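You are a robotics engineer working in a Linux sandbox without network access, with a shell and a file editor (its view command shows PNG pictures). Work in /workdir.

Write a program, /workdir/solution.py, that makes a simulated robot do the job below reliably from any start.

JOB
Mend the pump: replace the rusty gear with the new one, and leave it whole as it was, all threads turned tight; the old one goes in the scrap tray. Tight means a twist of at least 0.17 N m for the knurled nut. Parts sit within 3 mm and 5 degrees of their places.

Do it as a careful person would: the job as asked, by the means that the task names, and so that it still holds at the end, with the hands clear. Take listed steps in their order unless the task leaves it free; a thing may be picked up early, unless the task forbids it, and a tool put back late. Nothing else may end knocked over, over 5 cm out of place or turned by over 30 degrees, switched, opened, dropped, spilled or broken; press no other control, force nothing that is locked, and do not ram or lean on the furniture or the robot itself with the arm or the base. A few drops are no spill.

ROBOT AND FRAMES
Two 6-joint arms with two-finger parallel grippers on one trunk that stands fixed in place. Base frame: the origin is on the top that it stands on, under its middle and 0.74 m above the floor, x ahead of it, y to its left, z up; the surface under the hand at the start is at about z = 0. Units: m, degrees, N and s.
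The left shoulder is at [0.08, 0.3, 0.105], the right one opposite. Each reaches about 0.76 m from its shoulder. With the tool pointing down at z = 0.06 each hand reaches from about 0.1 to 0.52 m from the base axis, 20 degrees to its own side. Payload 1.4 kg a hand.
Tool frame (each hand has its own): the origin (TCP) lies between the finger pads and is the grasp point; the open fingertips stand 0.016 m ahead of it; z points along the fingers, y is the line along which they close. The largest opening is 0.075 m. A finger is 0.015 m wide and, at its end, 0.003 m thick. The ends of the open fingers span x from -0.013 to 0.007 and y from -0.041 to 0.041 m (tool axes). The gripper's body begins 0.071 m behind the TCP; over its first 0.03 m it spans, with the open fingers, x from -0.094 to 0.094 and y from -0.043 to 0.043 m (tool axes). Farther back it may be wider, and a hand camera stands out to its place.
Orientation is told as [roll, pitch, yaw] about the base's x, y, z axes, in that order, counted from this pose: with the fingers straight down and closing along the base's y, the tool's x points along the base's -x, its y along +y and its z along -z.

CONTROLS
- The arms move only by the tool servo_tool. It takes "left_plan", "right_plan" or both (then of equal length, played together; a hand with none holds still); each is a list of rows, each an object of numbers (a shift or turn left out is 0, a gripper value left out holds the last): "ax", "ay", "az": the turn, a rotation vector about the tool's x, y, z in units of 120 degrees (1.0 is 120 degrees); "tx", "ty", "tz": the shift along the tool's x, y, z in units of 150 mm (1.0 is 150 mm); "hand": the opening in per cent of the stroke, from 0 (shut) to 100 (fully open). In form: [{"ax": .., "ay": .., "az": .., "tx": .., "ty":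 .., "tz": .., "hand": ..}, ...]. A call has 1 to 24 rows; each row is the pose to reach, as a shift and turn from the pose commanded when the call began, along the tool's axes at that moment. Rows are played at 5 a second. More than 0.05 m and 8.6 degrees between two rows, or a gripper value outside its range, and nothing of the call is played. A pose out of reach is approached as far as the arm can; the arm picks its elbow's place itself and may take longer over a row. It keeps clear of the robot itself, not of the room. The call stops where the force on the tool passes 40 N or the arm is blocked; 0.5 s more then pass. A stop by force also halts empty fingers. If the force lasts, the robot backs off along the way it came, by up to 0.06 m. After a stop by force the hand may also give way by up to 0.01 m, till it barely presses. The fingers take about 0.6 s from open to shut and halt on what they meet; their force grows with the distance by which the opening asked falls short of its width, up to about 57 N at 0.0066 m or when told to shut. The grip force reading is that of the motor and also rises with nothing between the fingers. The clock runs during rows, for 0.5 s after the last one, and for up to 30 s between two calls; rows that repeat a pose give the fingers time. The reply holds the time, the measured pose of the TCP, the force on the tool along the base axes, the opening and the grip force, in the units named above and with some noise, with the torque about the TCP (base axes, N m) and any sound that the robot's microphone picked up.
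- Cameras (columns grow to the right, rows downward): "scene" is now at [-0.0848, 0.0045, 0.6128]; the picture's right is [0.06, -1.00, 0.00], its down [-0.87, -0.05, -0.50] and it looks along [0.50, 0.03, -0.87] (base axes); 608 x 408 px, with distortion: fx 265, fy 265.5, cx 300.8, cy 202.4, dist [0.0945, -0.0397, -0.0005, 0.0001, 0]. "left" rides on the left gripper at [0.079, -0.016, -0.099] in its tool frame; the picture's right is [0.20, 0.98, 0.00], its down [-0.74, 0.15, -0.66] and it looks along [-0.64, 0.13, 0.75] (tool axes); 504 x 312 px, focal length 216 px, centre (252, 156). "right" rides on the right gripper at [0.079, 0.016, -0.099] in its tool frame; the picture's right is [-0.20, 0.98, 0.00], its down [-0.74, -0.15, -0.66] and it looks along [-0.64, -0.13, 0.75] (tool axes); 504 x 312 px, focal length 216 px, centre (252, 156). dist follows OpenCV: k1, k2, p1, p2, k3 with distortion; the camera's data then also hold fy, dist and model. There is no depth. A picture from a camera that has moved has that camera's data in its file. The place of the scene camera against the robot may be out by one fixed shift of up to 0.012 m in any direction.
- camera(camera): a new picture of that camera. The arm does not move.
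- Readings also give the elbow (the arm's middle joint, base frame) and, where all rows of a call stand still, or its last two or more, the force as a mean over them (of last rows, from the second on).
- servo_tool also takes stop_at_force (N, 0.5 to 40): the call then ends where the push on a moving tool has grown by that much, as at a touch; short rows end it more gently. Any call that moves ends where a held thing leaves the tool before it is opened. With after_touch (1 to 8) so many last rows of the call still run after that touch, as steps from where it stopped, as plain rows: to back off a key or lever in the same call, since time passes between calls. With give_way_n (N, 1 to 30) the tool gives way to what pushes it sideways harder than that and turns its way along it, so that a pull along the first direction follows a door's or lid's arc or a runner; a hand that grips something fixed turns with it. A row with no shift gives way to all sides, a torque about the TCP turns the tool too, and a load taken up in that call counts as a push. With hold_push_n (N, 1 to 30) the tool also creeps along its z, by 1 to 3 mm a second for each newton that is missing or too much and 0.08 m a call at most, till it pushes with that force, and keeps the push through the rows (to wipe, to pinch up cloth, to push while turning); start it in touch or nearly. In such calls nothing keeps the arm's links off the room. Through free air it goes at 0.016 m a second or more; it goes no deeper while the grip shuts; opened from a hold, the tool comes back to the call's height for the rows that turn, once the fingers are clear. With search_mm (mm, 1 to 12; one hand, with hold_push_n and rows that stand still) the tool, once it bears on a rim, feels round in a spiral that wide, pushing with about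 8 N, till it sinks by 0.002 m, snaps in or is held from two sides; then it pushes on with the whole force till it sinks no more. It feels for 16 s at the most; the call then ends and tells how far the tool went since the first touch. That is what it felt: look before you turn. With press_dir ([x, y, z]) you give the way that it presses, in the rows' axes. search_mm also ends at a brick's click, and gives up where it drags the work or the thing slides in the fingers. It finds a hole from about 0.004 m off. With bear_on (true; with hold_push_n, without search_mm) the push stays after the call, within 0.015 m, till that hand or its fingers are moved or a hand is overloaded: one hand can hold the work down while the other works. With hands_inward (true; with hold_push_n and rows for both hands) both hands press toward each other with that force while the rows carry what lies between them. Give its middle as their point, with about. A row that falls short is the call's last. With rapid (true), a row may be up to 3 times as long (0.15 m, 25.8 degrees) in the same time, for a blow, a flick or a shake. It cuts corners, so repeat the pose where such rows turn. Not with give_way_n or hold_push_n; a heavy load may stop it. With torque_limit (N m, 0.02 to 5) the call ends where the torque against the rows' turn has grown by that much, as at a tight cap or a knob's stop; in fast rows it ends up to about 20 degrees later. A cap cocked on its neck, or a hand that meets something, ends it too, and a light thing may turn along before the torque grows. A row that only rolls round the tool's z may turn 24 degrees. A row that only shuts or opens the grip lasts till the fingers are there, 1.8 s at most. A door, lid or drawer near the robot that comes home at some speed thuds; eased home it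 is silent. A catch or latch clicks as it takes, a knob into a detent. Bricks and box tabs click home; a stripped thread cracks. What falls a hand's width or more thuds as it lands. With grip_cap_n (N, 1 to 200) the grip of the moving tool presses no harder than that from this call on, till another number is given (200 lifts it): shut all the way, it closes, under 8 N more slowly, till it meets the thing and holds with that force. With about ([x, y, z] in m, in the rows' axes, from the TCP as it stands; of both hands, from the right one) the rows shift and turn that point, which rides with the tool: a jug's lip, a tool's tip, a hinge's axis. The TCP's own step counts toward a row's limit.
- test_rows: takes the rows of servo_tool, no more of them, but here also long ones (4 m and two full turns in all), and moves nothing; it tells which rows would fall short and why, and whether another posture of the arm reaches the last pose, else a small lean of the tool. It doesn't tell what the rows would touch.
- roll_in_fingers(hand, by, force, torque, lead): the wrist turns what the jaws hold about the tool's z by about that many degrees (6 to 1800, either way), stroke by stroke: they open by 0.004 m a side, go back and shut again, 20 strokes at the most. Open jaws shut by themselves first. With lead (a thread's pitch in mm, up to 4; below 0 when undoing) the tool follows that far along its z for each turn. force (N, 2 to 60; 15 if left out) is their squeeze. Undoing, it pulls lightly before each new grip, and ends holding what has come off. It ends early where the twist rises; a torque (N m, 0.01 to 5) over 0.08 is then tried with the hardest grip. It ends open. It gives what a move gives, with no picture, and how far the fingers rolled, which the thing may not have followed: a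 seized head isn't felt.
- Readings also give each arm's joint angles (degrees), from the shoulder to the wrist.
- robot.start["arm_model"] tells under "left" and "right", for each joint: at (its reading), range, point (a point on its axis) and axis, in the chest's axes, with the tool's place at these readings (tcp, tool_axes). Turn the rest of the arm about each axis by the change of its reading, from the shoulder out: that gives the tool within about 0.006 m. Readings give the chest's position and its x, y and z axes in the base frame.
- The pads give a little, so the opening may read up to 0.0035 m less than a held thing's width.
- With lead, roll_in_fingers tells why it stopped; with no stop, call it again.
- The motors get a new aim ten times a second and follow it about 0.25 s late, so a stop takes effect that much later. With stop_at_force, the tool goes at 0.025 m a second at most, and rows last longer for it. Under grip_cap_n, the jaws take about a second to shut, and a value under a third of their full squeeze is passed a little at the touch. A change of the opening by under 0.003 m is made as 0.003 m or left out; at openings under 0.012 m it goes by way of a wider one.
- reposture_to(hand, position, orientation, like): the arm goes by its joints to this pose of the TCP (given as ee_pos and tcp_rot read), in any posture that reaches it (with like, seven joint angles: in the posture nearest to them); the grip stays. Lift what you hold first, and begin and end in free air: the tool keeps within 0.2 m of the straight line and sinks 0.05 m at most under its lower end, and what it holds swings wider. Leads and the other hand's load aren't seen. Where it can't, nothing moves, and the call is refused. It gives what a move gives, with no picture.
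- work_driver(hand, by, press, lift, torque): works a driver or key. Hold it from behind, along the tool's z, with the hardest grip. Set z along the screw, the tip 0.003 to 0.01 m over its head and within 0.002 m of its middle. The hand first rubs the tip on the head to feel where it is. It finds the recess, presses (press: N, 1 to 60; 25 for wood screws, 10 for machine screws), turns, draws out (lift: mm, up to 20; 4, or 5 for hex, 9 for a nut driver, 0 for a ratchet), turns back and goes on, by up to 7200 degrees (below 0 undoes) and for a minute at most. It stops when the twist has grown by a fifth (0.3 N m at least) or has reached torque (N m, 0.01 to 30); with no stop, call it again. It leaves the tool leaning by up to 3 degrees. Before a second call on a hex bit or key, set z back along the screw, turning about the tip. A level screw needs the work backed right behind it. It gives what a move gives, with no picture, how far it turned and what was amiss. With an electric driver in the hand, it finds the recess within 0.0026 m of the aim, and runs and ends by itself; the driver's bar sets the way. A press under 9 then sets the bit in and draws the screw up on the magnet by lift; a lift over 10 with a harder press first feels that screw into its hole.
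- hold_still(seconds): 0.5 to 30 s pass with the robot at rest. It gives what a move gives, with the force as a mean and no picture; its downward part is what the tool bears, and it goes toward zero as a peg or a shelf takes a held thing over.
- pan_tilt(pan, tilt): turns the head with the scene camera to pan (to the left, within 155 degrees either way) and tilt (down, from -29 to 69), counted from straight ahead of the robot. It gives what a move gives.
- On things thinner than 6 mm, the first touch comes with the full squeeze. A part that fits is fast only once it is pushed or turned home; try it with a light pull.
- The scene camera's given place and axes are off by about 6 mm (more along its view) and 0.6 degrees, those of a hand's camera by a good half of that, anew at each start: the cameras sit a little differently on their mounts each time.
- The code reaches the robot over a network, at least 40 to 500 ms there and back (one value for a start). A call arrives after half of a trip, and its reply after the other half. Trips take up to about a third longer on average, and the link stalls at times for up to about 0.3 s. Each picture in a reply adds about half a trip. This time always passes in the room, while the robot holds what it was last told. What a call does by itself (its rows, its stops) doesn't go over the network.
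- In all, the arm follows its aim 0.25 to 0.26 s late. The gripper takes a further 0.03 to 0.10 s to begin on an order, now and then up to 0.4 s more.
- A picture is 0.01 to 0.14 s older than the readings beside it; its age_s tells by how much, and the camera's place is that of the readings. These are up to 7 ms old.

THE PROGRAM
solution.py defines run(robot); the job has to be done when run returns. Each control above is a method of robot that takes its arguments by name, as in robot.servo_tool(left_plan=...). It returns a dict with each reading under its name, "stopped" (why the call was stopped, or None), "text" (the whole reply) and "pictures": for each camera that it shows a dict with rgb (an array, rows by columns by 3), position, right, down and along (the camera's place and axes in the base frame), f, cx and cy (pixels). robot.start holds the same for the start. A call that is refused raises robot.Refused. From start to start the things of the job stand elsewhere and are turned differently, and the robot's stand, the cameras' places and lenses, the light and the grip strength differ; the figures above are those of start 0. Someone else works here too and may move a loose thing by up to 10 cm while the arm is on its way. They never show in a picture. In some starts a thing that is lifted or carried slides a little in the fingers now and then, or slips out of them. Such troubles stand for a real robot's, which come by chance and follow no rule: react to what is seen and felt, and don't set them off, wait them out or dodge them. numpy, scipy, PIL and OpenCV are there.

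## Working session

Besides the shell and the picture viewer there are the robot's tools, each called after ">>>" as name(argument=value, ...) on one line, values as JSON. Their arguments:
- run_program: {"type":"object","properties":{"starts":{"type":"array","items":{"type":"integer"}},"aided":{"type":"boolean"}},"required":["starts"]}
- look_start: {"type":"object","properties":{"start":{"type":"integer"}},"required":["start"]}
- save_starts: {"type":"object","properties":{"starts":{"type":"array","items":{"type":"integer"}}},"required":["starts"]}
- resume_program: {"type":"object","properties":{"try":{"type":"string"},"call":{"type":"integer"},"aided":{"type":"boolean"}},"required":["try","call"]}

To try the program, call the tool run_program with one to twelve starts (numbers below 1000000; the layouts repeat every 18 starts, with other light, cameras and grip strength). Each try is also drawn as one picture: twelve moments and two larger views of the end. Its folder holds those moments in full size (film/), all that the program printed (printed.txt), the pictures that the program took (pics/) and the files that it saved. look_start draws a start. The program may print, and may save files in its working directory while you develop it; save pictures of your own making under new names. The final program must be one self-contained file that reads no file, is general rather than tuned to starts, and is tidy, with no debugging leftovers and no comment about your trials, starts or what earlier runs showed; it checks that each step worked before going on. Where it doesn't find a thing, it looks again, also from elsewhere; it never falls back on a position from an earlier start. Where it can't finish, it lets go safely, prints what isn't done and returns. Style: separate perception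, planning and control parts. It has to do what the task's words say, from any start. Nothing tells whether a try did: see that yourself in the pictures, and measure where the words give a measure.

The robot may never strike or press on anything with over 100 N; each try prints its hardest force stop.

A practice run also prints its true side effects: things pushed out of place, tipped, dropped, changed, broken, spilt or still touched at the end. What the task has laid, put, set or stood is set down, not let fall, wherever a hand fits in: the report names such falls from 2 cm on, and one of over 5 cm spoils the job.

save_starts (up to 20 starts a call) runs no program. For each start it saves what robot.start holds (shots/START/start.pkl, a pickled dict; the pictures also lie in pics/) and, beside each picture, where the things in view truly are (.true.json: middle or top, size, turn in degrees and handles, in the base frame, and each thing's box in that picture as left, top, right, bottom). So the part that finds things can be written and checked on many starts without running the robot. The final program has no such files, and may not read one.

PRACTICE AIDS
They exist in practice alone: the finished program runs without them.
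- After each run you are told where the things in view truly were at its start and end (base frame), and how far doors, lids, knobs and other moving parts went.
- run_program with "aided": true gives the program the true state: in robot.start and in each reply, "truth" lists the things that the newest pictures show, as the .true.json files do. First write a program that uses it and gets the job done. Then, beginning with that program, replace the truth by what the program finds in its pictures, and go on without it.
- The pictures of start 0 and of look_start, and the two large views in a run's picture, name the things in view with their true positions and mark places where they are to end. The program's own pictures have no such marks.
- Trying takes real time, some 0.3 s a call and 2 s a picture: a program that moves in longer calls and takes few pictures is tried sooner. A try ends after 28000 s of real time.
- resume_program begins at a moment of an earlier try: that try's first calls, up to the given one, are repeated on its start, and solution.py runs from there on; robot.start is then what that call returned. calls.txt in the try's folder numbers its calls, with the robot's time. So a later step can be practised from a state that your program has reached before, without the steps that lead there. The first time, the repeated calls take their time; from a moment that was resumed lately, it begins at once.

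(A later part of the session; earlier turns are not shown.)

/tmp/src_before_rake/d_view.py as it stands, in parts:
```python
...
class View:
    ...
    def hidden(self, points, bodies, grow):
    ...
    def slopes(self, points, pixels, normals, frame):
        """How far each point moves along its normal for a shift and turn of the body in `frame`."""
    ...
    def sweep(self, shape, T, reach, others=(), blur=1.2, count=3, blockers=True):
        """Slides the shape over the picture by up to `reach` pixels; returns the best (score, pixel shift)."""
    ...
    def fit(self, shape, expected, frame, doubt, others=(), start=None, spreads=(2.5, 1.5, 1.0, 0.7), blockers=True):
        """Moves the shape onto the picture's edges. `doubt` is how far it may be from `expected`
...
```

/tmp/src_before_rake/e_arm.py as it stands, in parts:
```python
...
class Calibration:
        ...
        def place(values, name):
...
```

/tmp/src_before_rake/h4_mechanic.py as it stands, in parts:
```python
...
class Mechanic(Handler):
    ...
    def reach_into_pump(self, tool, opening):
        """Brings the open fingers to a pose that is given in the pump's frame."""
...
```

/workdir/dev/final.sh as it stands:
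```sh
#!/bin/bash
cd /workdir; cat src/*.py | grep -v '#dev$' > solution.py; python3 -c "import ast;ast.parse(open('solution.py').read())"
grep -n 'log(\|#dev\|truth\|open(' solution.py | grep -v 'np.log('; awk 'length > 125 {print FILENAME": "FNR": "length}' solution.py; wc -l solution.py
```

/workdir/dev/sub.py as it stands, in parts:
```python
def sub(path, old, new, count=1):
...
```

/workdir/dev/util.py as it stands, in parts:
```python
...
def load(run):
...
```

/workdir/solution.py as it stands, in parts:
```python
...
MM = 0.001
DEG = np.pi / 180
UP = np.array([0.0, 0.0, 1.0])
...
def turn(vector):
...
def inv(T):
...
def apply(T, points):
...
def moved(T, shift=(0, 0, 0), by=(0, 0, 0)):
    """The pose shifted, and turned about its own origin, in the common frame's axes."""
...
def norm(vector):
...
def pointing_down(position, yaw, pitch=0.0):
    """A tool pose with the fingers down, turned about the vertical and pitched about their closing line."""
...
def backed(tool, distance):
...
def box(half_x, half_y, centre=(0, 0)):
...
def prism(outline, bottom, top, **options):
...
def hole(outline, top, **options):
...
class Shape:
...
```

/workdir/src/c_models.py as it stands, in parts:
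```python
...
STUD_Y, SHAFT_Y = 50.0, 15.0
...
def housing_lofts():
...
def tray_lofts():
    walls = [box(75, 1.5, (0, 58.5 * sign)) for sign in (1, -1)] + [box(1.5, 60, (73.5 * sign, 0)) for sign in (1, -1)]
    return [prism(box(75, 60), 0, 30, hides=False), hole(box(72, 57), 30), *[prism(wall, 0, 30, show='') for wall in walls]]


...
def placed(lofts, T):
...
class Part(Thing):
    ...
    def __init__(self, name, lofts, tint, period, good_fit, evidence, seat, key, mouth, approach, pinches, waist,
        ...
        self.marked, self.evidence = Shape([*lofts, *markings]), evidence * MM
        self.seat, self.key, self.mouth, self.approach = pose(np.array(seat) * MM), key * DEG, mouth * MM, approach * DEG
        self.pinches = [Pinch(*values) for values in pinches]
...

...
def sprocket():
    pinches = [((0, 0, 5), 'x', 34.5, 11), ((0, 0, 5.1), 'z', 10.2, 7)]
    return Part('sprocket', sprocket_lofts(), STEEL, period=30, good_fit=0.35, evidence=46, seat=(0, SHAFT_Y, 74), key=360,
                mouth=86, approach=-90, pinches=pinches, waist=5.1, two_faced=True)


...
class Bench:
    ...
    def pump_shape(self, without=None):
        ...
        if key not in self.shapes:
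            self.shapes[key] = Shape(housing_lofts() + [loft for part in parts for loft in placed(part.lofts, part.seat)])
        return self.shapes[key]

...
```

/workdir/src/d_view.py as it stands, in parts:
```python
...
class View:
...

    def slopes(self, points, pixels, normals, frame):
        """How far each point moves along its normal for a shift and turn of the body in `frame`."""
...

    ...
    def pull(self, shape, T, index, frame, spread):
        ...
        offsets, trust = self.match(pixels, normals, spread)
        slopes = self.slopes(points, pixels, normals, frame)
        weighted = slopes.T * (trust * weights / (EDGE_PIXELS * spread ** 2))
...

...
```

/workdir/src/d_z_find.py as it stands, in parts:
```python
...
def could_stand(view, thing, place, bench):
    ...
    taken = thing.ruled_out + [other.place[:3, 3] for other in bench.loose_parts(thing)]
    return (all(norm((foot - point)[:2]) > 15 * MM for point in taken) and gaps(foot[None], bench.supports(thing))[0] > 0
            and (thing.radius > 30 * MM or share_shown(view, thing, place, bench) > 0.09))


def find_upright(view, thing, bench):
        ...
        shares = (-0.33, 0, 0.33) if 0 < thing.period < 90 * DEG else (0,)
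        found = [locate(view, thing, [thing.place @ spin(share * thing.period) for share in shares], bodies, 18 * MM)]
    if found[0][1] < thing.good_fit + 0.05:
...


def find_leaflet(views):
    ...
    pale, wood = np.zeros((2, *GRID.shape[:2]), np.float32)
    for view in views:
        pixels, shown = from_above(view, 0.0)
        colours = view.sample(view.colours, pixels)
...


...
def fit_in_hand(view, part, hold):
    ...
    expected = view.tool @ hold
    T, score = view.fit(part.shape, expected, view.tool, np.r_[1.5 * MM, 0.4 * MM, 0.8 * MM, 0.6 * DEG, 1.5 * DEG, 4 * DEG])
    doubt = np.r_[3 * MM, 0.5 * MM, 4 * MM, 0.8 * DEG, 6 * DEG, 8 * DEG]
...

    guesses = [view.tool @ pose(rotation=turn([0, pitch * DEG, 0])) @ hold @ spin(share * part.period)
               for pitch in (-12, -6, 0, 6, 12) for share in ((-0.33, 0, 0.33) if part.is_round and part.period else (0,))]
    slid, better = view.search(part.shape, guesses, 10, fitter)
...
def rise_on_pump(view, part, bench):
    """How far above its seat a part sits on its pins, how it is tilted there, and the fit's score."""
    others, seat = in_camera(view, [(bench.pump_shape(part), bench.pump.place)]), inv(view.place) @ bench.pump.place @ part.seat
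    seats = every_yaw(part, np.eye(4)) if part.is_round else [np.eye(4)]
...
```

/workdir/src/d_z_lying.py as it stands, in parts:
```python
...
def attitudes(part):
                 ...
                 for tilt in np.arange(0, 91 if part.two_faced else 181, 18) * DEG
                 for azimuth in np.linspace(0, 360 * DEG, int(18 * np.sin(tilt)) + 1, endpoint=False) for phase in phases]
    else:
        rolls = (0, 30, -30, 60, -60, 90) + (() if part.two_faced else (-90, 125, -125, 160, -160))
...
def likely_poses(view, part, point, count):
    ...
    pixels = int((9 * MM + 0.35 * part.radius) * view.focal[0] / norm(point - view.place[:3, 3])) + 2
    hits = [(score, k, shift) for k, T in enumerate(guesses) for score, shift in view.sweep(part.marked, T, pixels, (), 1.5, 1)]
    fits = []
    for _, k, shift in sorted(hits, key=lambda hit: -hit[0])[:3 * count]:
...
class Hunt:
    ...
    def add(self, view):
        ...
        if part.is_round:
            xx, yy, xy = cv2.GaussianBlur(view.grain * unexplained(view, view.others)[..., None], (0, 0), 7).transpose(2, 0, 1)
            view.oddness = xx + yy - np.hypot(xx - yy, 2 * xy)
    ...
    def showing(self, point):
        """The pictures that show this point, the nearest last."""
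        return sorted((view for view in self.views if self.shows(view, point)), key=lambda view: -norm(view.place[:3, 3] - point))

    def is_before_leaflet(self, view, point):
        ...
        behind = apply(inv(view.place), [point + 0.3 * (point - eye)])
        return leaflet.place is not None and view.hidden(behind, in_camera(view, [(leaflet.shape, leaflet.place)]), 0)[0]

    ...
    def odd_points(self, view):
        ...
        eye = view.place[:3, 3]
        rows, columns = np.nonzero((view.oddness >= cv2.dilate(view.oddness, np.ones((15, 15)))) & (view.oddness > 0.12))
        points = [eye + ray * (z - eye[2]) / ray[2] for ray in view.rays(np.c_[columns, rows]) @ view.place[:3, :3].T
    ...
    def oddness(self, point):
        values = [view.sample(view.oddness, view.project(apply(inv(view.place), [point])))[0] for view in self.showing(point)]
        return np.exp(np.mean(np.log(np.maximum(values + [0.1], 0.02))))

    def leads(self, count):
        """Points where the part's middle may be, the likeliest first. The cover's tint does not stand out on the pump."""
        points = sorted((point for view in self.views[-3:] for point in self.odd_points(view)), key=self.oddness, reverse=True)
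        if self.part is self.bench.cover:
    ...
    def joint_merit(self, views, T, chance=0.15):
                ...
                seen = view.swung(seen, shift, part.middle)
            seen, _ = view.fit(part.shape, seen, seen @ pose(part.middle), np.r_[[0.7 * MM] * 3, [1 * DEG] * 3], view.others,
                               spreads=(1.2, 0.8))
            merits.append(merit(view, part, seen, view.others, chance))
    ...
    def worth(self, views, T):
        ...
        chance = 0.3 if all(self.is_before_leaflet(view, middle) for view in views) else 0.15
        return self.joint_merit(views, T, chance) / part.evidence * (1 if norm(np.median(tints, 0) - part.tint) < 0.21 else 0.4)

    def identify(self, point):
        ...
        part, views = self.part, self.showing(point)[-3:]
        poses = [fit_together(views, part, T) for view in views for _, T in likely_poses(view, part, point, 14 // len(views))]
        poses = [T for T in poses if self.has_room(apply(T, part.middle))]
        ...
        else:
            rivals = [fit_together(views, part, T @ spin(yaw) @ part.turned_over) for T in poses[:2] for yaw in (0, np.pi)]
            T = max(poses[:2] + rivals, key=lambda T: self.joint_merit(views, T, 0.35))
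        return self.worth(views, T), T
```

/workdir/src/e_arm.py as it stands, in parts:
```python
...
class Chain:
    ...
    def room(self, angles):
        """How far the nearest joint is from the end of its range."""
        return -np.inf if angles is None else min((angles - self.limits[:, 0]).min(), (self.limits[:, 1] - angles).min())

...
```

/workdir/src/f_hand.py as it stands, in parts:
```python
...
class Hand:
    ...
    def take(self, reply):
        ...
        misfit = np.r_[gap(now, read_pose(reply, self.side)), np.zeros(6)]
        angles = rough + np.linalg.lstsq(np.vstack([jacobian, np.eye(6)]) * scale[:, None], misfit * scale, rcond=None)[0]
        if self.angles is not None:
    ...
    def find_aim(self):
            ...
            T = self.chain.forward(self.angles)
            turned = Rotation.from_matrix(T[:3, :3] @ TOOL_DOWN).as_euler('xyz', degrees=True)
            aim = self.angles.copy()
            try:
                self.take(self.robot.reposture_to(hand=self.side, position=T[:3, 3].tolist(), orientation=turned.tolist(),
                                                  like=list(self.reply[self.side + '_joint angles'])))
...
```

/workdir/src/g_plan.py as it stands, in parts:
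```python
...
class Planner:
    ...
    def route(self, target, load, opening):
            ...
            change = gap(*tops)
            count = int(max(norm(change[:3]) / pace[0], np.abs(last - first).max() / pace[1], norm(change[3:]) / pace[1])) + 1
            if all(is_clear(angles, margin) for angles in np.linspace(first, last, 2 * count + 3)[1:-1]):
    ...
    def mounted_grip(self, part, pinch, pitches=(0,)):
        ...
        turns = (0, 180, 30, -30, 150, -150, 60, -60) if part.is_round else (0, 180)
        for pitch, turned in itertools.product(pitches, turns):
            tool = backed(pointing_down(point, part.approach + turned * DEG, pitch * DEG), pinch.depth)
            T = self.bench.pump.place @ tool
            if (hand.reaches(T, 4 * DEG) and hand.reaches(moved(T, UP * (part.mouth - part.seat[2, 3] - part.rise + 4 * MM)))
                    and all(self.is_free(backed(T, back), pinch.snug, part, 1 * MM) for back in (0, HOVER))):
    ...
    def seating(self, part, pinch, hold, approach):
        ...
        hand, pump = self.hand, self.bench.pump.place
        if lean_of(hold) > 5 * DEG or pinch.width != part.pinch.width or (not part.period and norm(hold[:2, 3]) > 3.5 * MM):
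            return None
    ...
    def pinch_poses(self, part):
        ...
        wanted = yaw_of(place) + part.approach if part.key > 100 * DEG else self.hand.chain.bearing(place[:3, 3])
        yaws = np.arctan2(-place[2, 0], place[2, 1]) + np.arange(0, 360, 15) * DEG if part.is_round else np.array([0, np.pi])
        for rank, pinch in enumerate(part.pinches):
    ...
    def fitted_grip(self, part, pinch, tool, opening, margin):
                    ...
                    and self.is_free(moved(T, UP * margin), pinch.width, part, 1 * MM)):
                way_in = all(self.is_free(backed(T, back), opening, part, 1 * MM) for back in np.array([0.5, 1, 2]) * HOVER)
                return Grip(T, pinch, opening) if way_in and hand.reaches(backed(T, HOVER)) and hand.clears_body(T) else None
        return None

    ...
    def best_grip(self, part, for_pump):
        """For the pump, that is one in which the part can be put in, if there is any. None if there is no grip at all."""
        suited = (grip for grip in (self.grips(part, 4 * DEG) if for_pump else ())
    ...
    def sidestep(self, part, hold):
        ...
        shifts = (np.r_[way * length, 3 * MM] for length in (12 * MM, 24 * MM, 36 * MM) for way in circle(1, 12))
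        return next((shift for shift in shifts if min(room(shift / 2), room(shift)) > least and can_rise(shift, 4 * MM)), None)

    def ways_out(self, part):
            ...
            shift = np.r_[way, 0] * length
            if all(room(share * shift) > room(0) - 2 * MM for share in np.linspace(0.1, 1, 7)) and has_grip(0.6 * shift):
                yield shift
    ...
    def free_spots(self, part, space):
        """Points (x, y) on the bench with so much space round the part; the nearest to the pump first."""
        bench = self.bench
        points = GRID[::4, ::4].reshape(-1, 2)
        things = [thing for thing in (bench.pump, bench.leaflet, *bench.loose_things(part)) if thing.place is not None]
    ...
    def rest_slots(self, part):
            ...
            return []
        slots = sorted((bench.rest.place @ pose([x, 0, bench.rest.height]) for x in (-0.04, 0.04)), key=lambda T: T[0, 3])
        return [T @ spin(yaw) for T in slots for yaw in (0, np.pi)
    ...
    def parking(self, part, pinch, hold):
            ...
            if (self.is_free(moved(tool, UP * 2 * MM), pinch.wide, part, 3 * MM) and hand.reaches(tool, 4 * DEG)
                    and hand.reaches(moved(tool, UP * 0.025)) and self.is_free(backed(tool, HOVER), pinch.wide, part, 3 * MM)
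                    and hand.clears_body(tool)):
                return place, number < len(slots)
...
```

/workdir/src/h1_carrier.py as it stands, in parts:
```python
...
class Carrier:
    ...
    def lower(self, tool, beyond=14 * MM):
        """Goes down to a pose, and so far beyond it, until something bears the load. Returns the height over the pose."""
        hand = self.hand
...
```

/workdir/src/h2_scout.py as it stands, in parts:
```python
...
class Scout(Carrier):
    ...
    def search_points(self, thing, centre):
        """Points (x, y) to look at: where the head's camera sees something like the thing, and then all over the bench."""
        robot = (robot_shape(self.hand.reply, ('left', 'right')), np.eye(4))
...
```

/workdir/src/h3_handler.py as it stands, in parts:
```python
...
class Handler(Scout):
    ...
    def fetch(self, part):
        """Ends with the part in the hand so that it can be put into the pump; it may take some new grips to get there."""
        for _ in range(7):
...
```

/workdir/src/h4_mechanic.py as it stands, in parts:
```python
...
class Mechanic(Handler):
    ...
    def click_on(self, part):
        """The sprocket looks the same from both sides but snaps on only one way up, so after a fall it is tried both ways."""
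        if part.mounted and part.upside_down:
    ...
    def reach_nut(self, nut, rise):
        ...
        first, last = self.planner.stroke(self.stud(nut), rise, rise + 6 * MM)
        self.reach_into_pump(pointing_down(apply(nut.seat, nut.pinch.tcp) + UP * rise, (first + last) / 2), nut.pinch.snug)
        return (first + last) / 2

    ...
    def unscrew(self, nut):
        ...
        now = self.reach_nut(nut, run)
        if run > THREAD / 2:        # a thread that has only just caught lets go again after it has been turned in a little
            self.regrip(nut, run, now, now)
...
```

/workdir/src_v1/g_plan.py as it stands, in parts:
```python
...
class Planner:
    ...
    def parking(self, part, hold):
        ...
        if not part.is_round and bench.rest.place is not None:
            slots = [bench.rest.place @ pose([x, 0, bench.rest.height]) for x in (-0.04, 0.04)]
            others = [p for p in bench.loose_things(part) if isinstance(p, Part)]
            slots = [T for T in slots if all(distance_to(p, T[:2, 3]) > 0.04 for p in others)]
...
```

```bash
cd /workdir && cp -r src /tmp/src_before_wrap && python3 - <<'EOF'
exec(open('/workdir/dev/sub.py').read())
S = lambda f, a, b: sub('src/' + f, a, b)
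S('d_view.py', 'def slopes(self, points, pixels, normals, frame)', 'def slopes(self, points, normals, frame)')
S('d_view.py', 'self.slopes(points, pixels, normals, frame)', 'self.slopes(points, normals, frame)')
S('c_models.py', "hole(box(72, 57), 30), *[prism(wall", "hole(box(72, 57), 30),\n            *[prism(wall")
S('c_models.py', "self.seat, self.key, self.mouth, self.approach = pose(np.array(seat) * MM), key * DEG, mouth * MM, approach * DEG",
  "self.seat, self.key = pose(np.array(seat) * MM), key * DEG\n        self.mouth, self.approach = mouth * MM, approach * DEG")
S('c_models.py', "seat=(0, SHAFT_Y, 74), key=360,\n                mouth=86", "seat=(0, SHAFT_Y, 74),\n                key=360, mouth=86")
S('c_models.py', "            self.shapes[key] = Shape(housing_lofts() + [loft for part in parts for loft in placed(part.lofts, part.seat)])",
  "            lofts = [loft for part in parts for loft in placed(part.lofts, part.seat)]\n            self.shapes[key] = Shape(housing_lofts() + lofts)")
S('d_z_find.py', "for point in taken) and gaps(", "for point in taken)\n            and gaps(")
S('d_z_find.py', "    T, score = view.fit(part.shape, expected, view.tool, np.r_[1.5 * MM, 0.4 * MM, 0.8 * MM, 0.6 * DEG, 1.5 * DEG, 4 * DEG])",
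  "    play = np.r_[1.5 * MM, 0.4 * MM, 0.8 * MM, 0.6 * DEG, 1.5 * DEG, 4 * DEG]\n    T, score = view.fit(part.shape, expected, view.tool, play)")
S('d_z_find.py', "    guesses = [view.tool @ pose(rotation=turn([0, pitch * DEG, 0])) @ hold", "    shares = (-0.33, 0, 0.33) if part.is_round and part.period else (0,)\n    guesses = [view.tool @ pose(rotation=turn([0, pitch * DEG, 0])) @ hold")
S('d_z_find.py', "for share in ((-0.33, 0, 0.33) if part.is_round and part.period else (0,))]", "for share in shares]")
S('d_z_find.py', "    others, seat = in_camera(view, [(bench.pump_shape(part), bench.pump.place)]), inv(view.place) @ bench.pump.place @ part.seat",
  "    pump = inv(view.place) @ bench.pump.place\n    others, seat = [(bench.pump_shape(part), pump)], pump @ part.seat")
S('d_z_lying.py', "endpoint=False) for phase in phases]", "endpoint=False)\n                 for phase in phases]")
S('d_z_lying.py', "for k, T in enumerate(guesses) for score, shift in view.sweep(part.marked", "for k, T in enumerate(guesses)\n            for score, shift in view.sweep(part.marked")
S('d_z_lying.py', "            xx, yy, xy = cv2.GaussianBlur(view.grain * unexplained(view, view.others)[..., None], (0, 0), 7).transpose(2, 0, 1)",
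  "            grain = view.grain * unexplained(view, view.others)[..., None]\n            xx, yy, xy = cv2.GaussianBlur(grain, (0, 0), 7).transpose(2, 0, 1)")
S('d_z_lying.py', "        return sorted((view for view in self.views if self.shows(view, point)), key=lambda view: -norm(view.place[:3, 3] - point))",
  "        views = [view for view in self.views if self.shows(view, point)]\n        return sorted(views, key=lambda view: -norm(view.place[:3, 3] - point))")
S('d_z_lying.py', "        return leaflet.place is not None and view.hidden(behind, in_camera(view, [(leaflet.shape, leaflet.place)]), 0)[0]",
  "        return (leaflet.place is not None\n                and view.hidden(behind, in_camera(view, [(leaflet.shape, leaflet.place)]), 0)[0])")
S('d_z_lying.py', "        rows, columns = np.nonzero((view.oddness >= cv2.dilate(view.oddness, np.ones((15, 15)))) & (view.oddness > 0.12))",
  "        peaks = (view.oddness >= cv2.dilate(view.oddness, np.ones((15, 15)))) & (view.oddness > 0.12)\n        rows, columns = np.nonzero(peaks)")
S('d_z_lying.py', "[point])))[0] for view in self.showing(point)]", "[point])))[0]\n                  for view in self.showing(point)]")
S('d_z_lying.py', "the likeliest first. The cover's tint does not stand out on the pump.", "the likeliest first. The cover's tint does not show on the pump.")
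S('d_z_lying.py', "        points = sorted((point for view in self.views[-3:] for point in self.odd_points(view)), key=self.oddness, reverse=True)",
  "        points = [point for view in self.views[-3:] for point in self.odd_points(view)]\n        points.sort(key=self.oddness, reverse=True)")
S('d_z_lying.py', "[1 * DEG] * 3], view.others,\n                               spreads", "[1 * DEG] * 3],\n                               view.others, spreads")
S('d_z_lying.py', "        return self.joint_merit(views, T, chance) / part.evidence * (1 if norm(np.median(tints, 0) - part.tint) < 0.21 else 0.4)",
  "        has_tint = norm(np.median(tints, 0) - part.tint) < 0.21\n        return self.joint_merit(views, T, chance) / part.evidence * (1 if has_tint else 0.4)")
S('d_z_lying.py', "for view in views for _, T in likely_poses(", "for view in views\n                 for _, T in likely_poses(")
S('d_z_lying.py', "part.turned_over) for T in poses[:2] for yaw", "part.turned_over)\n                      for T in poses[:2] for yaw")
S('e_arm.py', "min((angles - self.limits[:, 0]).min(), (self.limits[:, 1] - angles).min())", "np.min([angles - self.limits[:, 0], self.limits[:, 1] - angles])")
S('f_hand.py', "        angles = rough + np.linalg.lstsq(np.vstack([jacobian, np.eye(6)]) * scale[:, None], misfit * scale, rcond=None)[0]",
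  "        slopes = np.vstack([jacobian, np.eye(6)]) * scale[:, None]\n        angles = rough + np.linalg.lstsq(slopes, misfit * scale, rcond=None)[0]")
S('f_hand.py', "position=T[:3, 3].tolist(), orientation=turned.tolist(),", "position=T[:3, 3].tolist(), orientation=turned,")
S('f_hand.py', "as_euler('xyz', degrees=True)\n            aim", "as_euler('xyz', degrees=True).tolist()\n            aim")
S('g_plan.py', "            count = int(max(norm(change[:3]) / pace[0], np.abs(last - first).max() / pace[1], norm(change[3:]) / pace[1])) + 1",
  "            swing = max(np.abs(last - first).max(), norm(change[3:]))\n            count = int(max(norm(change[:3]) / pace[0], swing / pace[1])) + 1")
S('g_plan.py', "if (hand.reaches(T, 4 * DEG) and hand.reaches(moved(T, UP * (part.mouth - part.seat[2, 3] - part.rise + 4 * MM)))",
  "if (hand.reaches(T, 4 * DEG) and hand.reaches(moved(T, UP * way_out))")
S('g_plan.py', "        for pitch, turned in itertools.product(pitches, turns):", "        way_out = part.mouth - part.seat[2, 3] - part.rise + 4 * MM\n        for pitch, turned in itertools.product(pitches, turns):")
S('g_plan.py', "        if lean_of(hold) > 5 * DEG or pinch.width != part.pinch.width or (not part.period and norm(hold[:2, 3]) > 3.5 * MM):",
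  "        off_axis = not part.period and norm(hold[:2, 3]) > 3.5 * MM\n        if lean_of(hold) > 5 * DEG or pinch.width != part.pinch.width or off_axis:")
S('g_plan.py', "        yaws = np.arctan2(-place[2, 0], place[2, 1]) + np.arange(0, 360, 15) * DEG if part.is_round else np.array([0, np.pi])",
  "        level_yaw = np.arctan2(-place[2, 0], place[2, 1])\n        yaws = level_yaw + np.arange(0, 360, 15) * DEG if part.is_round else np.array([0, np.pi])")
S('g_plan.py', """                way_in = all(self.is_free(backed(T, back), opening, part, 1 * MM) for back in np.array([0.5, 1, 2]) * HOVER)
                return Grip(T, pinch, opening) if way_in and hand.reaches(backed(T, HOVER)) and hand.clears_body(T) else None
""", """                has_way_in = (all(self.is_free(backed(T, k * HOVER), opening, part, 1 * MM) for k in (0.5, 1, 2))
                              and hand.reaches(backed(T, HOVER)) and hand.clears_body(T))
                return Grip(T, pinch, opening) if has_way_in else None
""")
S('g_plan.py', "For the pump, that is one in which the part can be put in, if there is any. None if there is no grip at all.", "For the pump, that is one in which the part can be put in, if there is any. None without any grip.")
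S('g_plan.py', "        return next((shift for shift in shifts if min(room(shift / 2), room(shift)) > least and can_rise(shift, 4 * MM)), None)",
  "        possible = (shift for shift in shifts if min(room(shift / 2), room(shift)) > least)\n        return next((shift for shift in possible if can_rise(shift, 4 * MM)), None)")
S('g_plan.py', "            if all(room(share * shift) > room(0) - 2 * MM for share in np.linspace(0.1, 1, 7)) and has_grip(0.6 * shift):",
  "            slides = all(room(share * shift) > room(0) - 2 * MM for share in np.linspace(0.1, 1, 7))\n            if slides and has_grip(0.6 * shift):")
S('g_plan.py', "        slots = sorted((bench.rest.place @ pose([x, 0, bench.rest.height]) for x in (-0.04, 0.04)), key=lambda T: T[0, 3])",
  "        slots = [bench.rest.place @ pose([x, 0, bench.rest.height]) for x in (-0.04, 0.04)]\n        slots.sort(key=lambda T: T[0, 3])")
S('g_plan.py', """                    and hand.reaches(moved(tool, UP * 0.025)) and self.is_free(backed(tool, HOVER), pinch.wide, part, 3 * MM)
                    and hand.clears_body(tool)):""", """                    and hand.reaches(moved(tool, UP * 0.025))
                    and self.is_free(backed(tool, HOVER), pinch.wide, part, 3 * MM) and hand.clears_body(tool)):""")
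S('h1_carrier.py', "until something bears the load. Returns the height over the pose.", "until something bears the load. Returns the height over it.")
S('h2_scout.py', "something like the thing, and then all over the bench.", "something like the thing, then all over the bench.")
S('h3_handler.py', "it may take some new grips to get there.", "that may take some new grips.")
S('h4_mechanic.py', """        bench = self.bench
        if not gear.mounted and self.visit(self.planner.viewpoint(apply(bench.pump.place @ gear.seat, gear.middle), -30, 0.07)):""",
"""        bench, cavity = self.bench, apply(self.bench.pump.place @ gear.seat, gear.middle)
        if not gear.mounted and self.visit(self.planner.viewpoint(cavity, -30, 0.07)):""")
S('h4_mechanic.py', "The sprocket looks the same from both sides but snaps on only one way up, so after a fall it is tried both ways.", "The sprocket's faces look alike but it snaps on only one way up, so after a fall it is tried both ways.")
S('h4_mechanic.py', """        self.reach_into_pump(pointing_down(apply(nut.seat, nut.pinch.tcp) + UP * rise, (first + last) / 2), nut.pinch.snug)
        return (first + last) / 2""", """        midway = (first + last) / 2
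        self.reach_into_pump(pointing_down(apply(nut.seat, nut.pinch.tcp) + UP * rise, midway), nut.pinch.snug)
        return midway""")
S('h4_mechanic.py', "a thread that has only just caught lets go again after it has been turned in a little", "a thread that has only just caught lets go once it has been turned in a little")
EOF
dev/final.sh; awk 'length > 120 {print FNR": "length}' solution.py; dev/build.sh dev/plain.py; cp /tmp/f1.txt /tmp/f1_old.txt; OMP_NUM_THREADS=1 timeout 560 python3 dev/fake.py "range(9)" > /tmp/f1.txt 2>&1; diff <(sed 's/[0-9.]*s\b//g' /tmp/f1.txt) <(sed 's/[0-9.]*s\b//g' /tmp/f1_old.txt) && echo same
```

```text
2737 solution.py
same
```

```bash
cd /workdir && dev/final.sh && cp solution.py dev/final_050.py
```

```text
2737 solution.py
```

>>> run_program(starts=[66,67,68,69,70,71,72,73,74,75,76,77])

```text
start 66: the program ran to its end; ended at 962 s after 492 calls; force stops 0; side effects: none; picture: runs/050_start66/film.png
truly, at the start (base frame, m): new gear middle [0.208, 0.023, 0.018], turned -103.0 degrees; brass wear plate middle [0.34, 0.05, 0.049], turned -90.0 degrees; pump cover middle [0.34, 0.05, 0.062], turned -90.0 degrees; knurled nut middle [0.34, 0.1, 0.073], turned -90.0 degrees; knurled nut middle [0.34, 0.0, 0.073], turned -90.0 degrees; drive sprocket middle [0.34, 0.065, 0.079], turned -90.0 degrees; scrap tray top [0.376, -0.121, 0.004], turned -178.0 degrees; ribbed rest middle [0.37, 0.285, 0.009], turned -90.0 degrees; scrap tray middle [0.376, -0.121, 0.015], turned -178.0 degrees; leaflet middle [0.583, 0.102, 0.133], turned -88.0 degrees
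truly, at the end (base frame, m): long drive gear middle [0.34, 0.065, 0.056], turned -90.0 degrees; brass wear plate middle [0.34, 0.05, 0.049], turned -90.0 degrees; pump cover middle [0.341, 0.05, 0.062], turned -90.0 degrees; knurled nut middle [0.34, 0.1, 0.073], turned 22.0 degrees; knurled nut middle [0.34, 0.0, 0.073], turned 0.0 degrees; drive sprocket middle [0.34, 0.065, 0.079], turned -90.0 degrees; rusty gear middle [0.361, -0.091, 0.022], turned 3.0 degrees; scrap tray top [0.376, -0.121, 0.004], turned -178.0 degrees; ribbed rest middle [0.37, 0.285, 0.009], turned -90.0 degrees; leaflet middle [0.583, 0.102, 0.133], turned -88.0 degrees; scrap tray middle [0.376, -0.121, 0.015], turned -178.0 degrees
The pump is mended.

start 67: the program ran to its end; ended at 897 s after 458 calls; force stops 0; side effects: none; picture: runs/050_start67/film.png
truly, at the start (base frame, m): new gear middle [0.25, -0.045, 0.018], turned -71.0 degrees; brass wear plate middle [0.34, 0.15, 0.049], turned -90.0 degrees; pump cover middle [0.34, 0.15, 0.062], turned -90.0 degrees; knurled nut middle [0.34, 0.2, 0.073], turned -90.0 degrees; knurled nut middle [0.34, 0.1, 0.073], turned -90.0 degrees; drive sprocket middle [0.34, 0.165, 0.079], turned -90.0 degrees; scrap tray top [0.36, -0.16, 0.004], turned -90.0 degrees; ribbed rest middle [0.37, 0.385, 0.009], turned -90.0 degrees; scrap tray middle [0.36, -0.16, 0.015], turned -90.0 degrees; leaflet middle [0.56, 0.023, 0.133], turned -93.0 degrees
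truly, at the end (base frame, m): long drive gear middle [0.34, 0.165, 0.056], turned -90.0 degrees; brass wear plate middle [0.34, 0.151, 0.049], turned -90.0 degrees; pump cover middle [0.34, 0.151, 0.062], turned -90.0 degrees; knurled nut middle [0.34, 0.2, 0.073], turned -46.0 degrees; knurled nut middle [0.34, 0.1, 0.073], turned 21.0 degrees; drive sprocket middle [0.34, 0.165, 0.079], turned -91.0 degrees; rusty gear middle [0.334, -0.147, 0.022], turned -4.0 degrees; scrap tray top [0.36, -0.16, 0.004], turned -90.0 degrees; ribbed rest middle [0.37, 0.385, 0.009], turned -90.0 degrees; leaflet middle [0.56, 0.023, 0.133], turned -93.0 degrees; scrap tray middle [0.36, -0.16, 0.015], turned -90.0 degrees
Trying to put in the new gear: the new gear slipped from the fingers.
The pump is mended.

start 68: the program ran to its end; ended at 886 s after 418 calls; force stops 0; side effects: none; picture: runs/050_start68/film.png
truly, at the start (base frame, m): new gear middle [0.187, 0.044, 0.018], turned 98.0 degrees; brass wear plate middle [0.34, 0.15, 0.049], turned -90.0 degrees; pump cover middle [0.34, 0.15, 0.062], turned -90.0 degrees; knurled nut middle [0.34, 0.2, 0.073], turned -90.0 degrees; knurled nut middle [0.34, 0.1, 0.073], turned -90.0 degrees; drive sprocket middle [0.34, 0.165, 0.079], turned -90.0 degrees; scrap tray top [0.36, -0.16, 0.004], turned -90.0 degrees; ribbed rest middle [0.37, 0.385, 0.009], turned -90.0 degrees; scrap tray middle [0.36, -0.16, 0.015], turned -90.0 degrees; leaflet middle [0.624, 0.267, 0.133], turned -91.0 degrees
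truly, at the end (base frame, m): long drive gear middle [0.34, 0.165, 0.056], turned -90.0 degrees; brass wear plate middle [0.34, 0.15, 0.049], turned -90.0 degrees; pump cover middle [0.34, 0.15, 0.062], turned -90.0 degrees; knurled nut middle [0.34, 0.2, 0.073], turned 167.0 degrees; knurled nut middle [0.34, 0.1, 0.073], turned 41.0 degrees; drive sprocket middle [0.34, 0.165, 0.079], turned -90.0 degrees; rusty gear middle [0.334, -0.146, 0.022], turned 2.0 degrees; scrap tray top [0.36, -0.16, 0.004], turned -90.0 degrees; ribbed rest middle [0.37, 0.385, 0.009], turned -90.0 degrees; leaflet middle [0.624, 0.267, 0.133], turned -91.0 degrees; scrap tray middle [0.36, -0.16, 0.015], turned -90.0 degrees
The pump is mended.

start 69: the program ran to its end; ended at 840 s after 451 calls; force stops 0; side effects: none; picture: runs/050_start69/film.png
truly, at the start (base frame, m): new gear middle [0.245, -0.048, 0.018], turned -146.0 degrees; brass wear plate middle [0.34, 0.1, 0.049], turned -90.0 degrees; pump cover middle [0.34, 0.1, 0.062], turned -90.0 degrees; knurled nut middle [0.34, 0.15, 0.073], turned -90.0 degrees; knurled nut middle [0.34, 0.05, 0.073], turned -90.0 degrees; drive sprocket middle [0.34, 0.115, 0.079], turned -90.0 degrees; scrap tray top [0.36, -0.21, 0.004], turned -90.0 degrees; ribbed rest middle [0.37, 0.335, 0.009], turned -90.0 degrees; scrap tray middle [0.36, -0.21, 0.015], turned -90.0 degrees; leaflet middle [0.625, 0.015, 0.133], turned -97.0 degrees
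truly, at the end (base frame, m): long drive gear middle [0.34, 0.115, 0.056], turned -90.0 degrees; brass wear plate middle [0.34, 0.1, 0.049], turned -90.0 degrees; pump cover middle [0.34, 0.1, 0.062], turned -90.0 degrees; knurled nut middle [0.34, 0.15, 0.073], turned 172.0 degrees; knurled nut middle [0.34, 0.05, 0.073], turned 167.0 degrees; drive sprocket middle [0.34, 0.115, 0.079], turned -90.0 degrees; rusty gear middle [0.336, -0.201, 0.022], turned -7.0 degrees; scrap tray top [0.36, -0.21, 0.004], turned -90.0 degrees; ribbed rest middle [0.37, 0.335, 0.009], turned -90.0 degrees; scrap tray middle [0.36, -0.21, 0.015], turned -90.0 degrees; leaflet middle [0.625, 0.015, 0.133], turned -97.0 degrees
The pump is mended.

start 70: the program ran to its end; ended at 904 s after 473 calls; force stops 0; side effects: none; picture: runs/050_start70/film.png
truly, at the start (base frame, m): new gear middle [0.203, 0.134, 0.018], turned 157.0 degrees; brass wear plate middle [0.34, 0.15, 0.049], turned -90.0 degrees; pump cover middle [0.34, 0.15, 0.062], turned -90.0 degrees; knurled nut middle [0.34, 0.2, 0.073], turned -90.0 degrees; knurled nut middle [0.34, 0.1, 0.073], turned -90.0 degrees; drive sprocket middle [0.34, 0.165, 0.079], turned -90.0 degrees; scrap tray top [0.36, -0.16, 0.004], turned -90.0 degrees; ribbed rest middle [0.37, 0.385, 0.009], turned -90.0 degrees; scrap tray middle [0.36, -0.16, 0.015], turned -90.0 degrees; leaflet middle [0.599, 0.116, 0.133], turned -90.0 degrees
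truly, at the end (base frame, m): long drive gear middle [0.34, 0.166, 0.056], turned -89.0 degrees; brass wear plate middle [0.34, 0.15, 0.049], turned -90.0 degrees; pump cover middle [0.34, 0.151, 0.062], turned -90.0 degrees; knurled nut middle [0.34, 0.2, 0.073], turned 142.0 degrees; knurled nut middle [0.34, 0.1, 0.073], turned 22.0 degrees; drive sprocket middle [0.34, 0.166, 0.079], turned -90.0 degrees; rusty gear middle [0.336, -0.15, 0.022], turned -1.0 degrees; scrap tray top [0.36, -0.16, 0.004], turned -90.0 degrees; ribbed rest middle [0.37, 0.385, 0.009], turned -90.0 degrees; leaflet middle [0.599, 0.116, 0.133], turned -90.0 degrees; scrap tray middle [0.36, -0.16, 0.015], turned -90.0 degrees
Trying to screw on the first nut: the first nut slipped from the fingers.
The pump is mended.

start 71: the program ran to its end; ended at 862 s after 473 calls; force stops 0; side effects: none; picture: runs/050_start71/film.png
truly, at the start (base frame, m): new gear middle [0.288, -0.058, 0.018], turned -115.0 degrees; brass wear plate middle [0.34, 0.1, 0.049], turned -90.0 degrees; pump cover middle [0.34, 0.1, 0.062], turned -90.0 degrees; knurled nut middle [0.34, 0.15, 0.073], turned -90.0 degrees; knurled nut middle [0.34, 0.05, 0.073], turned -90.0 degrees; drive sprocket middle [0.34, 0.115, 0.079], turned -90.0 degrees; scrap tray top [0.36, -0.21, 0.004], turned -90.0 degrees; ribbed rest middle [0.37, 0.335, 0.009], turned -90.0 degrees; scrap tray middle [0.36, -0.21, 0.015], turned -90.0 degrees; leaflet middle [0.59, -0.012, 0.133], turned -86.0 degrees
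truly, at the end (base frame, m): long drive gear middle [0.34, 0.115, 0.056], turned -89.0 degrees; brass wear plate middle [0.34, 0.1, 0.049], turned -90.0 degrees; pump cover middle [0.339, 0.1, 0.062], turned -90.0 degrees; knurled nut middle [0.34, 0.15, 0.073], turned 37.0 degrees; knurled nut middle [0.34, 0.05, 0.073], turned 164.0 degrees; drive sprocket middle [0.34, 0.115, 0.079], turned -90.0 degrees; rusty gear middle [0.332, -0.2, 0.022], turned -7.0 degrees; scrap tray top [0.36, -0.21, 0.004], turned -90.0 degrees; ribbed rest middle [0.37, 0.335, 0.009], turned -90.0 degrees; scrap tray middle [0.36, -0.21, 0.015], turned -90.0 degrees; leaflet middle [0.59, -0.012, 0.133], turned -86.0 degrees
The pump is mended.

start 72: the program ran to its end; ended at 862 s after 425 calls; force stops 0; side effects: none; picture: runs/050_start72/film.png
truly, at the start (base frame, m): new gear middle [0.226, -0.095, 0.018], turned 155.0 degrees; brass wear plate middle [0.34, 0.15, 0.049], turned -90.0 degrees; pump cover middle [0.34, 0.15, 0.062], turned -90.0 degrees; knurled nut middle [0.34, 0.2, 0.073], turned -90.0 degrees; knurled nut middle [0.34, 0.1, 0.073], turned -90.0 degrees; drive sprocket middle [0.34, 0.165, 0.079], turned -90.0 degrees; scrap tray top [0.36, -0.16, 0.004], turned -90.0 degrees; ribbed rest middle [0.37, 0.385, 0.009], turned -90.0 degrees; scrap tray middle [0.36, -0.16, 0.015], turned -90.0 degrees; leaflet middle [0.578, 0.244, 0.133], turned -85.0 degrees
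truly, at the end (base frame, m): long drive gear middle [0.34, 0.166, 0.056], turned -90.0 degrees; brass wear plate middle [0.34, 0.15, 0.049], turned -90.0 degrees; pump cover middle [0.34, 0.151, 0.062], turned -90.0 degrees; knurled nut middle [0.34, 0.2, 0.073], turned 141.0 degrees; knurled nut middle [0.34, 0.1, 0.073], turned -3.0 degrees; drive sprocket middle [0.34, 0.166, 0.079], turned -90.0 degrees; rusty gear middle [0.332, -0.144, 0.022], turned -3.0 degrees; scrap tray top [0.36, -0.16, 0.004], turned -90.0 degrees; ribbed rest middle [0.37, 0.385, 0.009], turned -90.0 degrees; leaflet middle [0.578, 0.244, 0.133], turned -85.0 degrees; scrap tray middle [0.36, -0.16, 0.015], turned -90.0 degrees
The pump is mended.

start 73: the program ran to its end; ended at 817 s after 471 calls; force stops 0; side effects: none; picture: runs/050_start73/film.png
truly, at the start (base frame, m): new gear middle [0.427, 0.154, 0.018], turned 35.0 degrees; brass wear plate middle [0.34, 0.15, 0.049], turned -90.0 degrees; pump cover middle [0.34, 0.15, 0.062], turned -90.0 degrees; knurled nut middle [0.34, 0.2, 0.073], turned -90.0 degrees; knurled nut middle [0.34, 0.1, 0.073], turned -90.0 degrees; drive sprocket middle [0.34, 0.165, 0.079], turned -90.0 degrees; scrap tray top [0.244, -0.094, 0.004], turned -7.0 degrees; ribbed rest middle [0.37, 0.385, 0.009], turned -90.0 degrees; leaflet middle [0.628, 0.184, 0.133], turned -96.0 degrees; scrap tray middle [0.244, -0.094, 0.015], turned -7.0 degrees
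truly, at the end (base frame, m): long drive gear middle [0.34, 0.165, 0.056], turned -89.0 degrees; brass wear plate middle [0.34, 0.15, 0.049], turned -90.0 degrees; pump cover middle [0.34, 0.15, 0.062], turned -90.0 degrees; knurled nut middle [0.34, 0.2, 0.073], turned 150.0 degrees; knurled nut middle [0.34, 0.1, 0.073], turned 23.0 degrees; drive sprocket middle [0.34, 0.165, 0.079], turned -90.0 degrees; rusty gear middle [0.235, -0.064, 0.022], turned -39.0 degrees; scrap tray top [0.244, -0.094, 0.004], turned -7.0 degrees; ribbed rest middle [0.37, 0.385, 0.009], turned -90.0 degrees; leaflet middle [0.628, 0.184, 0.133], turned -96.0 degrees; scrap tray middle [0.244, -0.094, 0.015], turned -7.0 degrees
The pump is mended.

start 74: the program ran to its end; ended at 806 s after 424 calls; force stops 0; side effects: none; picture: runs/050_start74/film.png
truly, at the start (base frame, m): new gear middle [0.362, 0.007, 0.018], turned 58.0 degrees; brass wear plate middle [0.34, 0.15, 0.049], turned -90.0 degrees; pump cover middle [0.34, 0.15, 0.062], turned -90.0 degrees; knurled nut middle [0.34, 0.2, 0.073], turned -90.0 degrees; knurled nut middle [0.34, 0.1, 0.073], turned -90.0 degrees; drive sprocket middle [0.34, 0.165, 0.079], turned -90.0 degrees; scrap tray top [0.36, -0.16, 0.004], turned -90.0 degrees; ribbed rest middle [0.37, 0.385, 0.009], turned -90.0 degrees; scrap tray middle [0.36, -0.16, 0.015], turned -90.0 degrees; leaflet middle [0.632, 0.069, 0.133], turned -91.0 degrees
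truly, at the end (base frame, m): long drive gear middle [0.34, 0.166, 0.056], turned -89.0 degrees; brass wear plate middle [0.34, 0.151, 0.049], turned -90.0 degrees; pump cover middle [0.34, 0.151, 0.062], turned -90.0 degrees; knurled nut middle [0.34, 0.2, 0.073], turned 140.0 degrees; knurled nut middle [0.34, 0.1, 0.073], turned -3.0 degrees; drive sprocket middle [0.34, 0.166, 0.079], turned -90.0 degrees; rusty gear middle [0.335, -0.145, 0.022], turned -3.0 degrees; scrap tray top [0.36, -0.16, 0.004], turned -90.0 degrees; ribbed rest middle [0.37, 0.385, 0.009], turned -90.0 degrees; scrap tray middle [0.36, -0.16, 0.015], turned -90.0 degrees; leaflet middle [0.632, 0.069, 0.133], turned -91.0 degrees
The pump is mended.

start 75: the program ran to its end; ended at 762 s after 417 calls; force stops 0; side effects: none; picture: runs/050_start75/film.png
truly, at the start (base frame, m): new gear middle [0.25, 0.02, 0.018], turned -172.0 degrees; brass wear plate middle [0.34, 0.15, 0.049], turned -90.0 degrees; pump cover middle [0.34, 0.15, 0.062], turned -90.0 degrees; knurled nut middle [0.34, 0.2, 0.073], turned -90.0 degrees; knurled nut middle [0.34, 0.1, 0.073], turned -90.0 degrees; drive sprocket middle [0.34, 0.165, 0.079], turned -90.0 degrees; scrap tray top [0.36, -0.16, 0.004], turned -90.0 degrees; ribbed rest middle [0.37, 0.385, 0.009], turned -90.0 degrees; scrap tray middle [0.36, -0.16, 0.015], turned -90.0 degrees; leaflet middle [0.62, 0.153, 0.133], turned -86.0 degrees
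truly, at the end (base frame, m): long drive gear middle [0.34, 0.165, 0.056], turned -90.0 degrees; brass wear plate middle [0.34, 0.15, 0.049], turned -90.0 degrees; pump cover middle [0.34, 0.15, 0.062], turned -90.0 degrees; knurled nut middle [0.34, 0.2, 0.073], turned 164.0 degrees; knurled nut middle [0.34, 0.1, 0.073], turned 19.0 degrees; drive sprocket middle [0.34, 0.165, 0.079], turned -90.0 degrees; rusty gear middle [0.334, -0.146, 0.022], turned -1.0 degrees; scrap tray top [0.36, -0.16, 0.004], turned -90.0 degrees; ribbed rest middle [0.37, 0.385, 0.009], turned -90.0 degrees; leaflet middle [0.62, 0.153, 0.133], turned -86.0 degrees; scrap tray middle [0.36, -0.16, 0.015], turned -90.0 degrees
The pump is mended.

start 76: the program ran to its end; ended at 909 s after 454 calls; force stops 0; side effects: none; picture: runs/050_start76/film.png
truly, at the start (base frame, m): new gear middle [0.414, 0.114, 0.018], turned 41.0 degrees; brass wear plate middle [0.29, 0.15, 0.049], turned -90.0 degrees; pump cover middle [0.29, 0.15, 0.062], turned -90.0 degrees; knurled nut middle [0.29, 0.2, 0.073], turned -90.0 degrees; knurled nut middle [0.29, 0.1, 0.073], turned -90.0 degrees; drive sprocket middle [0.29, 0.165, 0.079], turned -90.0 degrees; scrap tray top [0.178, -0.09, 0.004], turned -86.0 degrees; ribbed rest middle [0.32, 0.385, 0.009], turned -90.0 degrees; leaflet middle [0.574, 0.225, 0.133], turned -86.0 degrees; scrap tray middle [0.178, -0.09, 0.015], turned -86.0 degrees
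truly, at the end (base frame, m): long drive gear middle [0.29, 0.165, 0.056], turned -90.0 degrees; brass wear plate middle [0.29, 0.15, 0.049], turned -89.0 degrees; pump cover middle [0.29, 0.15, 0.062], turned -90.0 degrees; knurled nut middle [0.29, 0.2, 0.073], turned 144.0 degrees; knurled nut middle [0.29, 0.1, 0.073], turned -177.0 degrees; drive sprocket middle [0.29, 0.165, 0.079], turned -90.0 degrees; rusty gear middle [0.148, -0.079, 0.022], turned -53.0 degrees; scrap tray top [0.178, -0.09, 0.004], turned -86.0 degrees; ribbed rest middle [0.32, 0.385, 0.009], turned -90.0 degrees; leaflet middle [0.574, 0.225, 0.133], turned -86.0 degrees; scrap tray middle [0.178, -0.09, 0.015], turned -86.0 degrees
The pump is mended.

start 77: the program ran to its end; ended at 954 s after 421 calls; force stops 0; side effects: none; picture: runs/050_start77/film.png
truly, at the start (base frame, m): new gear middle [0.239, 0.238, 0.018], turned -14.0 degrees; brass wear plate middle [0.34, 0.15, 0.049], turned -90.0 degrees; pump cover middle [0.34, 0.15, 0.062], turned -90.0 degrees; knurled nut middle [0.34, 0.2, 0.073], turned -90.0 degrees; knurled nut middle [0.34, 0.1, 0.073], turned -90.0 degrees; drive sprocket middle [0.34, 0.165, 0.079], turned -90.0 degrees; scrap tray top [0.36, -0.16, 0.004], turned -90.0 degrees; ribbed rest middle [0.37, 0.385, 0.009], turned -90.0 degrees; scrap tray middle [0.36, -0.16, 0.015], turned -90.0 degrees; leaflet middle [0.616, 0.18, 0.133], turned -94.0 degrees
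truly, at the end (base frame, m): long drive gear middle [0.34, 0.165, 0.056], turned -90.0 degrees; brass wear plate middle [0.339, 0.15, 0.049], turned -90.0 degrees; pump cover middle [0.34, 0.15, 0.062], turned -90.0 degrees; knurled nut middle [0.34, 0.2, 0.073], turned 163.0 degrees; knurled nut middle [0.34, 0.1, 0.073], turned 138.0 degrees; drive sprocket middle [0.34, 0.165, 0.079], turned -90.0 degrees; rusty gear middle [0.329, -0.143, 0.022], turned -2.0 degrees; scrap tray top [0.36, -0.16, 0.004], turned -90.0 degrees; ribbed rest middle [0.37, 0.385, 0.009], turned -90.0 degrees; leaflet middle [0.616, 0.18, 0.133], turned -94.0 degrees; scrap tray middle [0.36, -0.16, 0.015], turned -90.0 degrees
The pump is mended.
```

```bash
cd /workdir && cmp solution.py dev/final_050.py && echo same && wc -l solution.py && ls runs | tail -20 && ls runs/050_start67 && python -m py_compile solution.py && echo compiled && grep -n -i -E "open\(|truth|start [0-9]|trial|debug|imwrite|pickle" solution.py | head -20
```

```text
same
2737 solution.py
047_start106
047_start107
047_start108
047_start109
047_start110
047_start111
048_start107
049_start111
050_start66
050_start67
050_start68
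050_start69
050_start70
050_start71
050_start72
050_start73
050_start74
050_start75
050_start76
050_start77
calls.txt
film
film.png
pics
printed.txt
solution.py
compiled
```

```bash
cd /workdir && for d in runs/050_start*; do echo "== $d"; tail -n 6 $d/printed.txt; done
```

```text
== runs/050_start66
The pump is mended.
== runs/050_start67
Trying to put in the new gear: the new gear slipped from the fingers.
The pump is mended.
== runs/050_start68
The pump is mended.
== runs/050_start69
The pump is mended.
== runs/050_start70
Trying to screw on the first nut: the first nut slipped from the fingers.
The pump is mended.
== runs/050_start71
The pump is mended.
== runs/050_start72
The pump is mended.
== runs/050_start73
The pump is mended.
== runs/050_start74
The pump is mended.
== runs/050_start75
The pump is mended.
== runs/050_start76
The pump is mended.
== runs/050_start77
The pump is mended.
```

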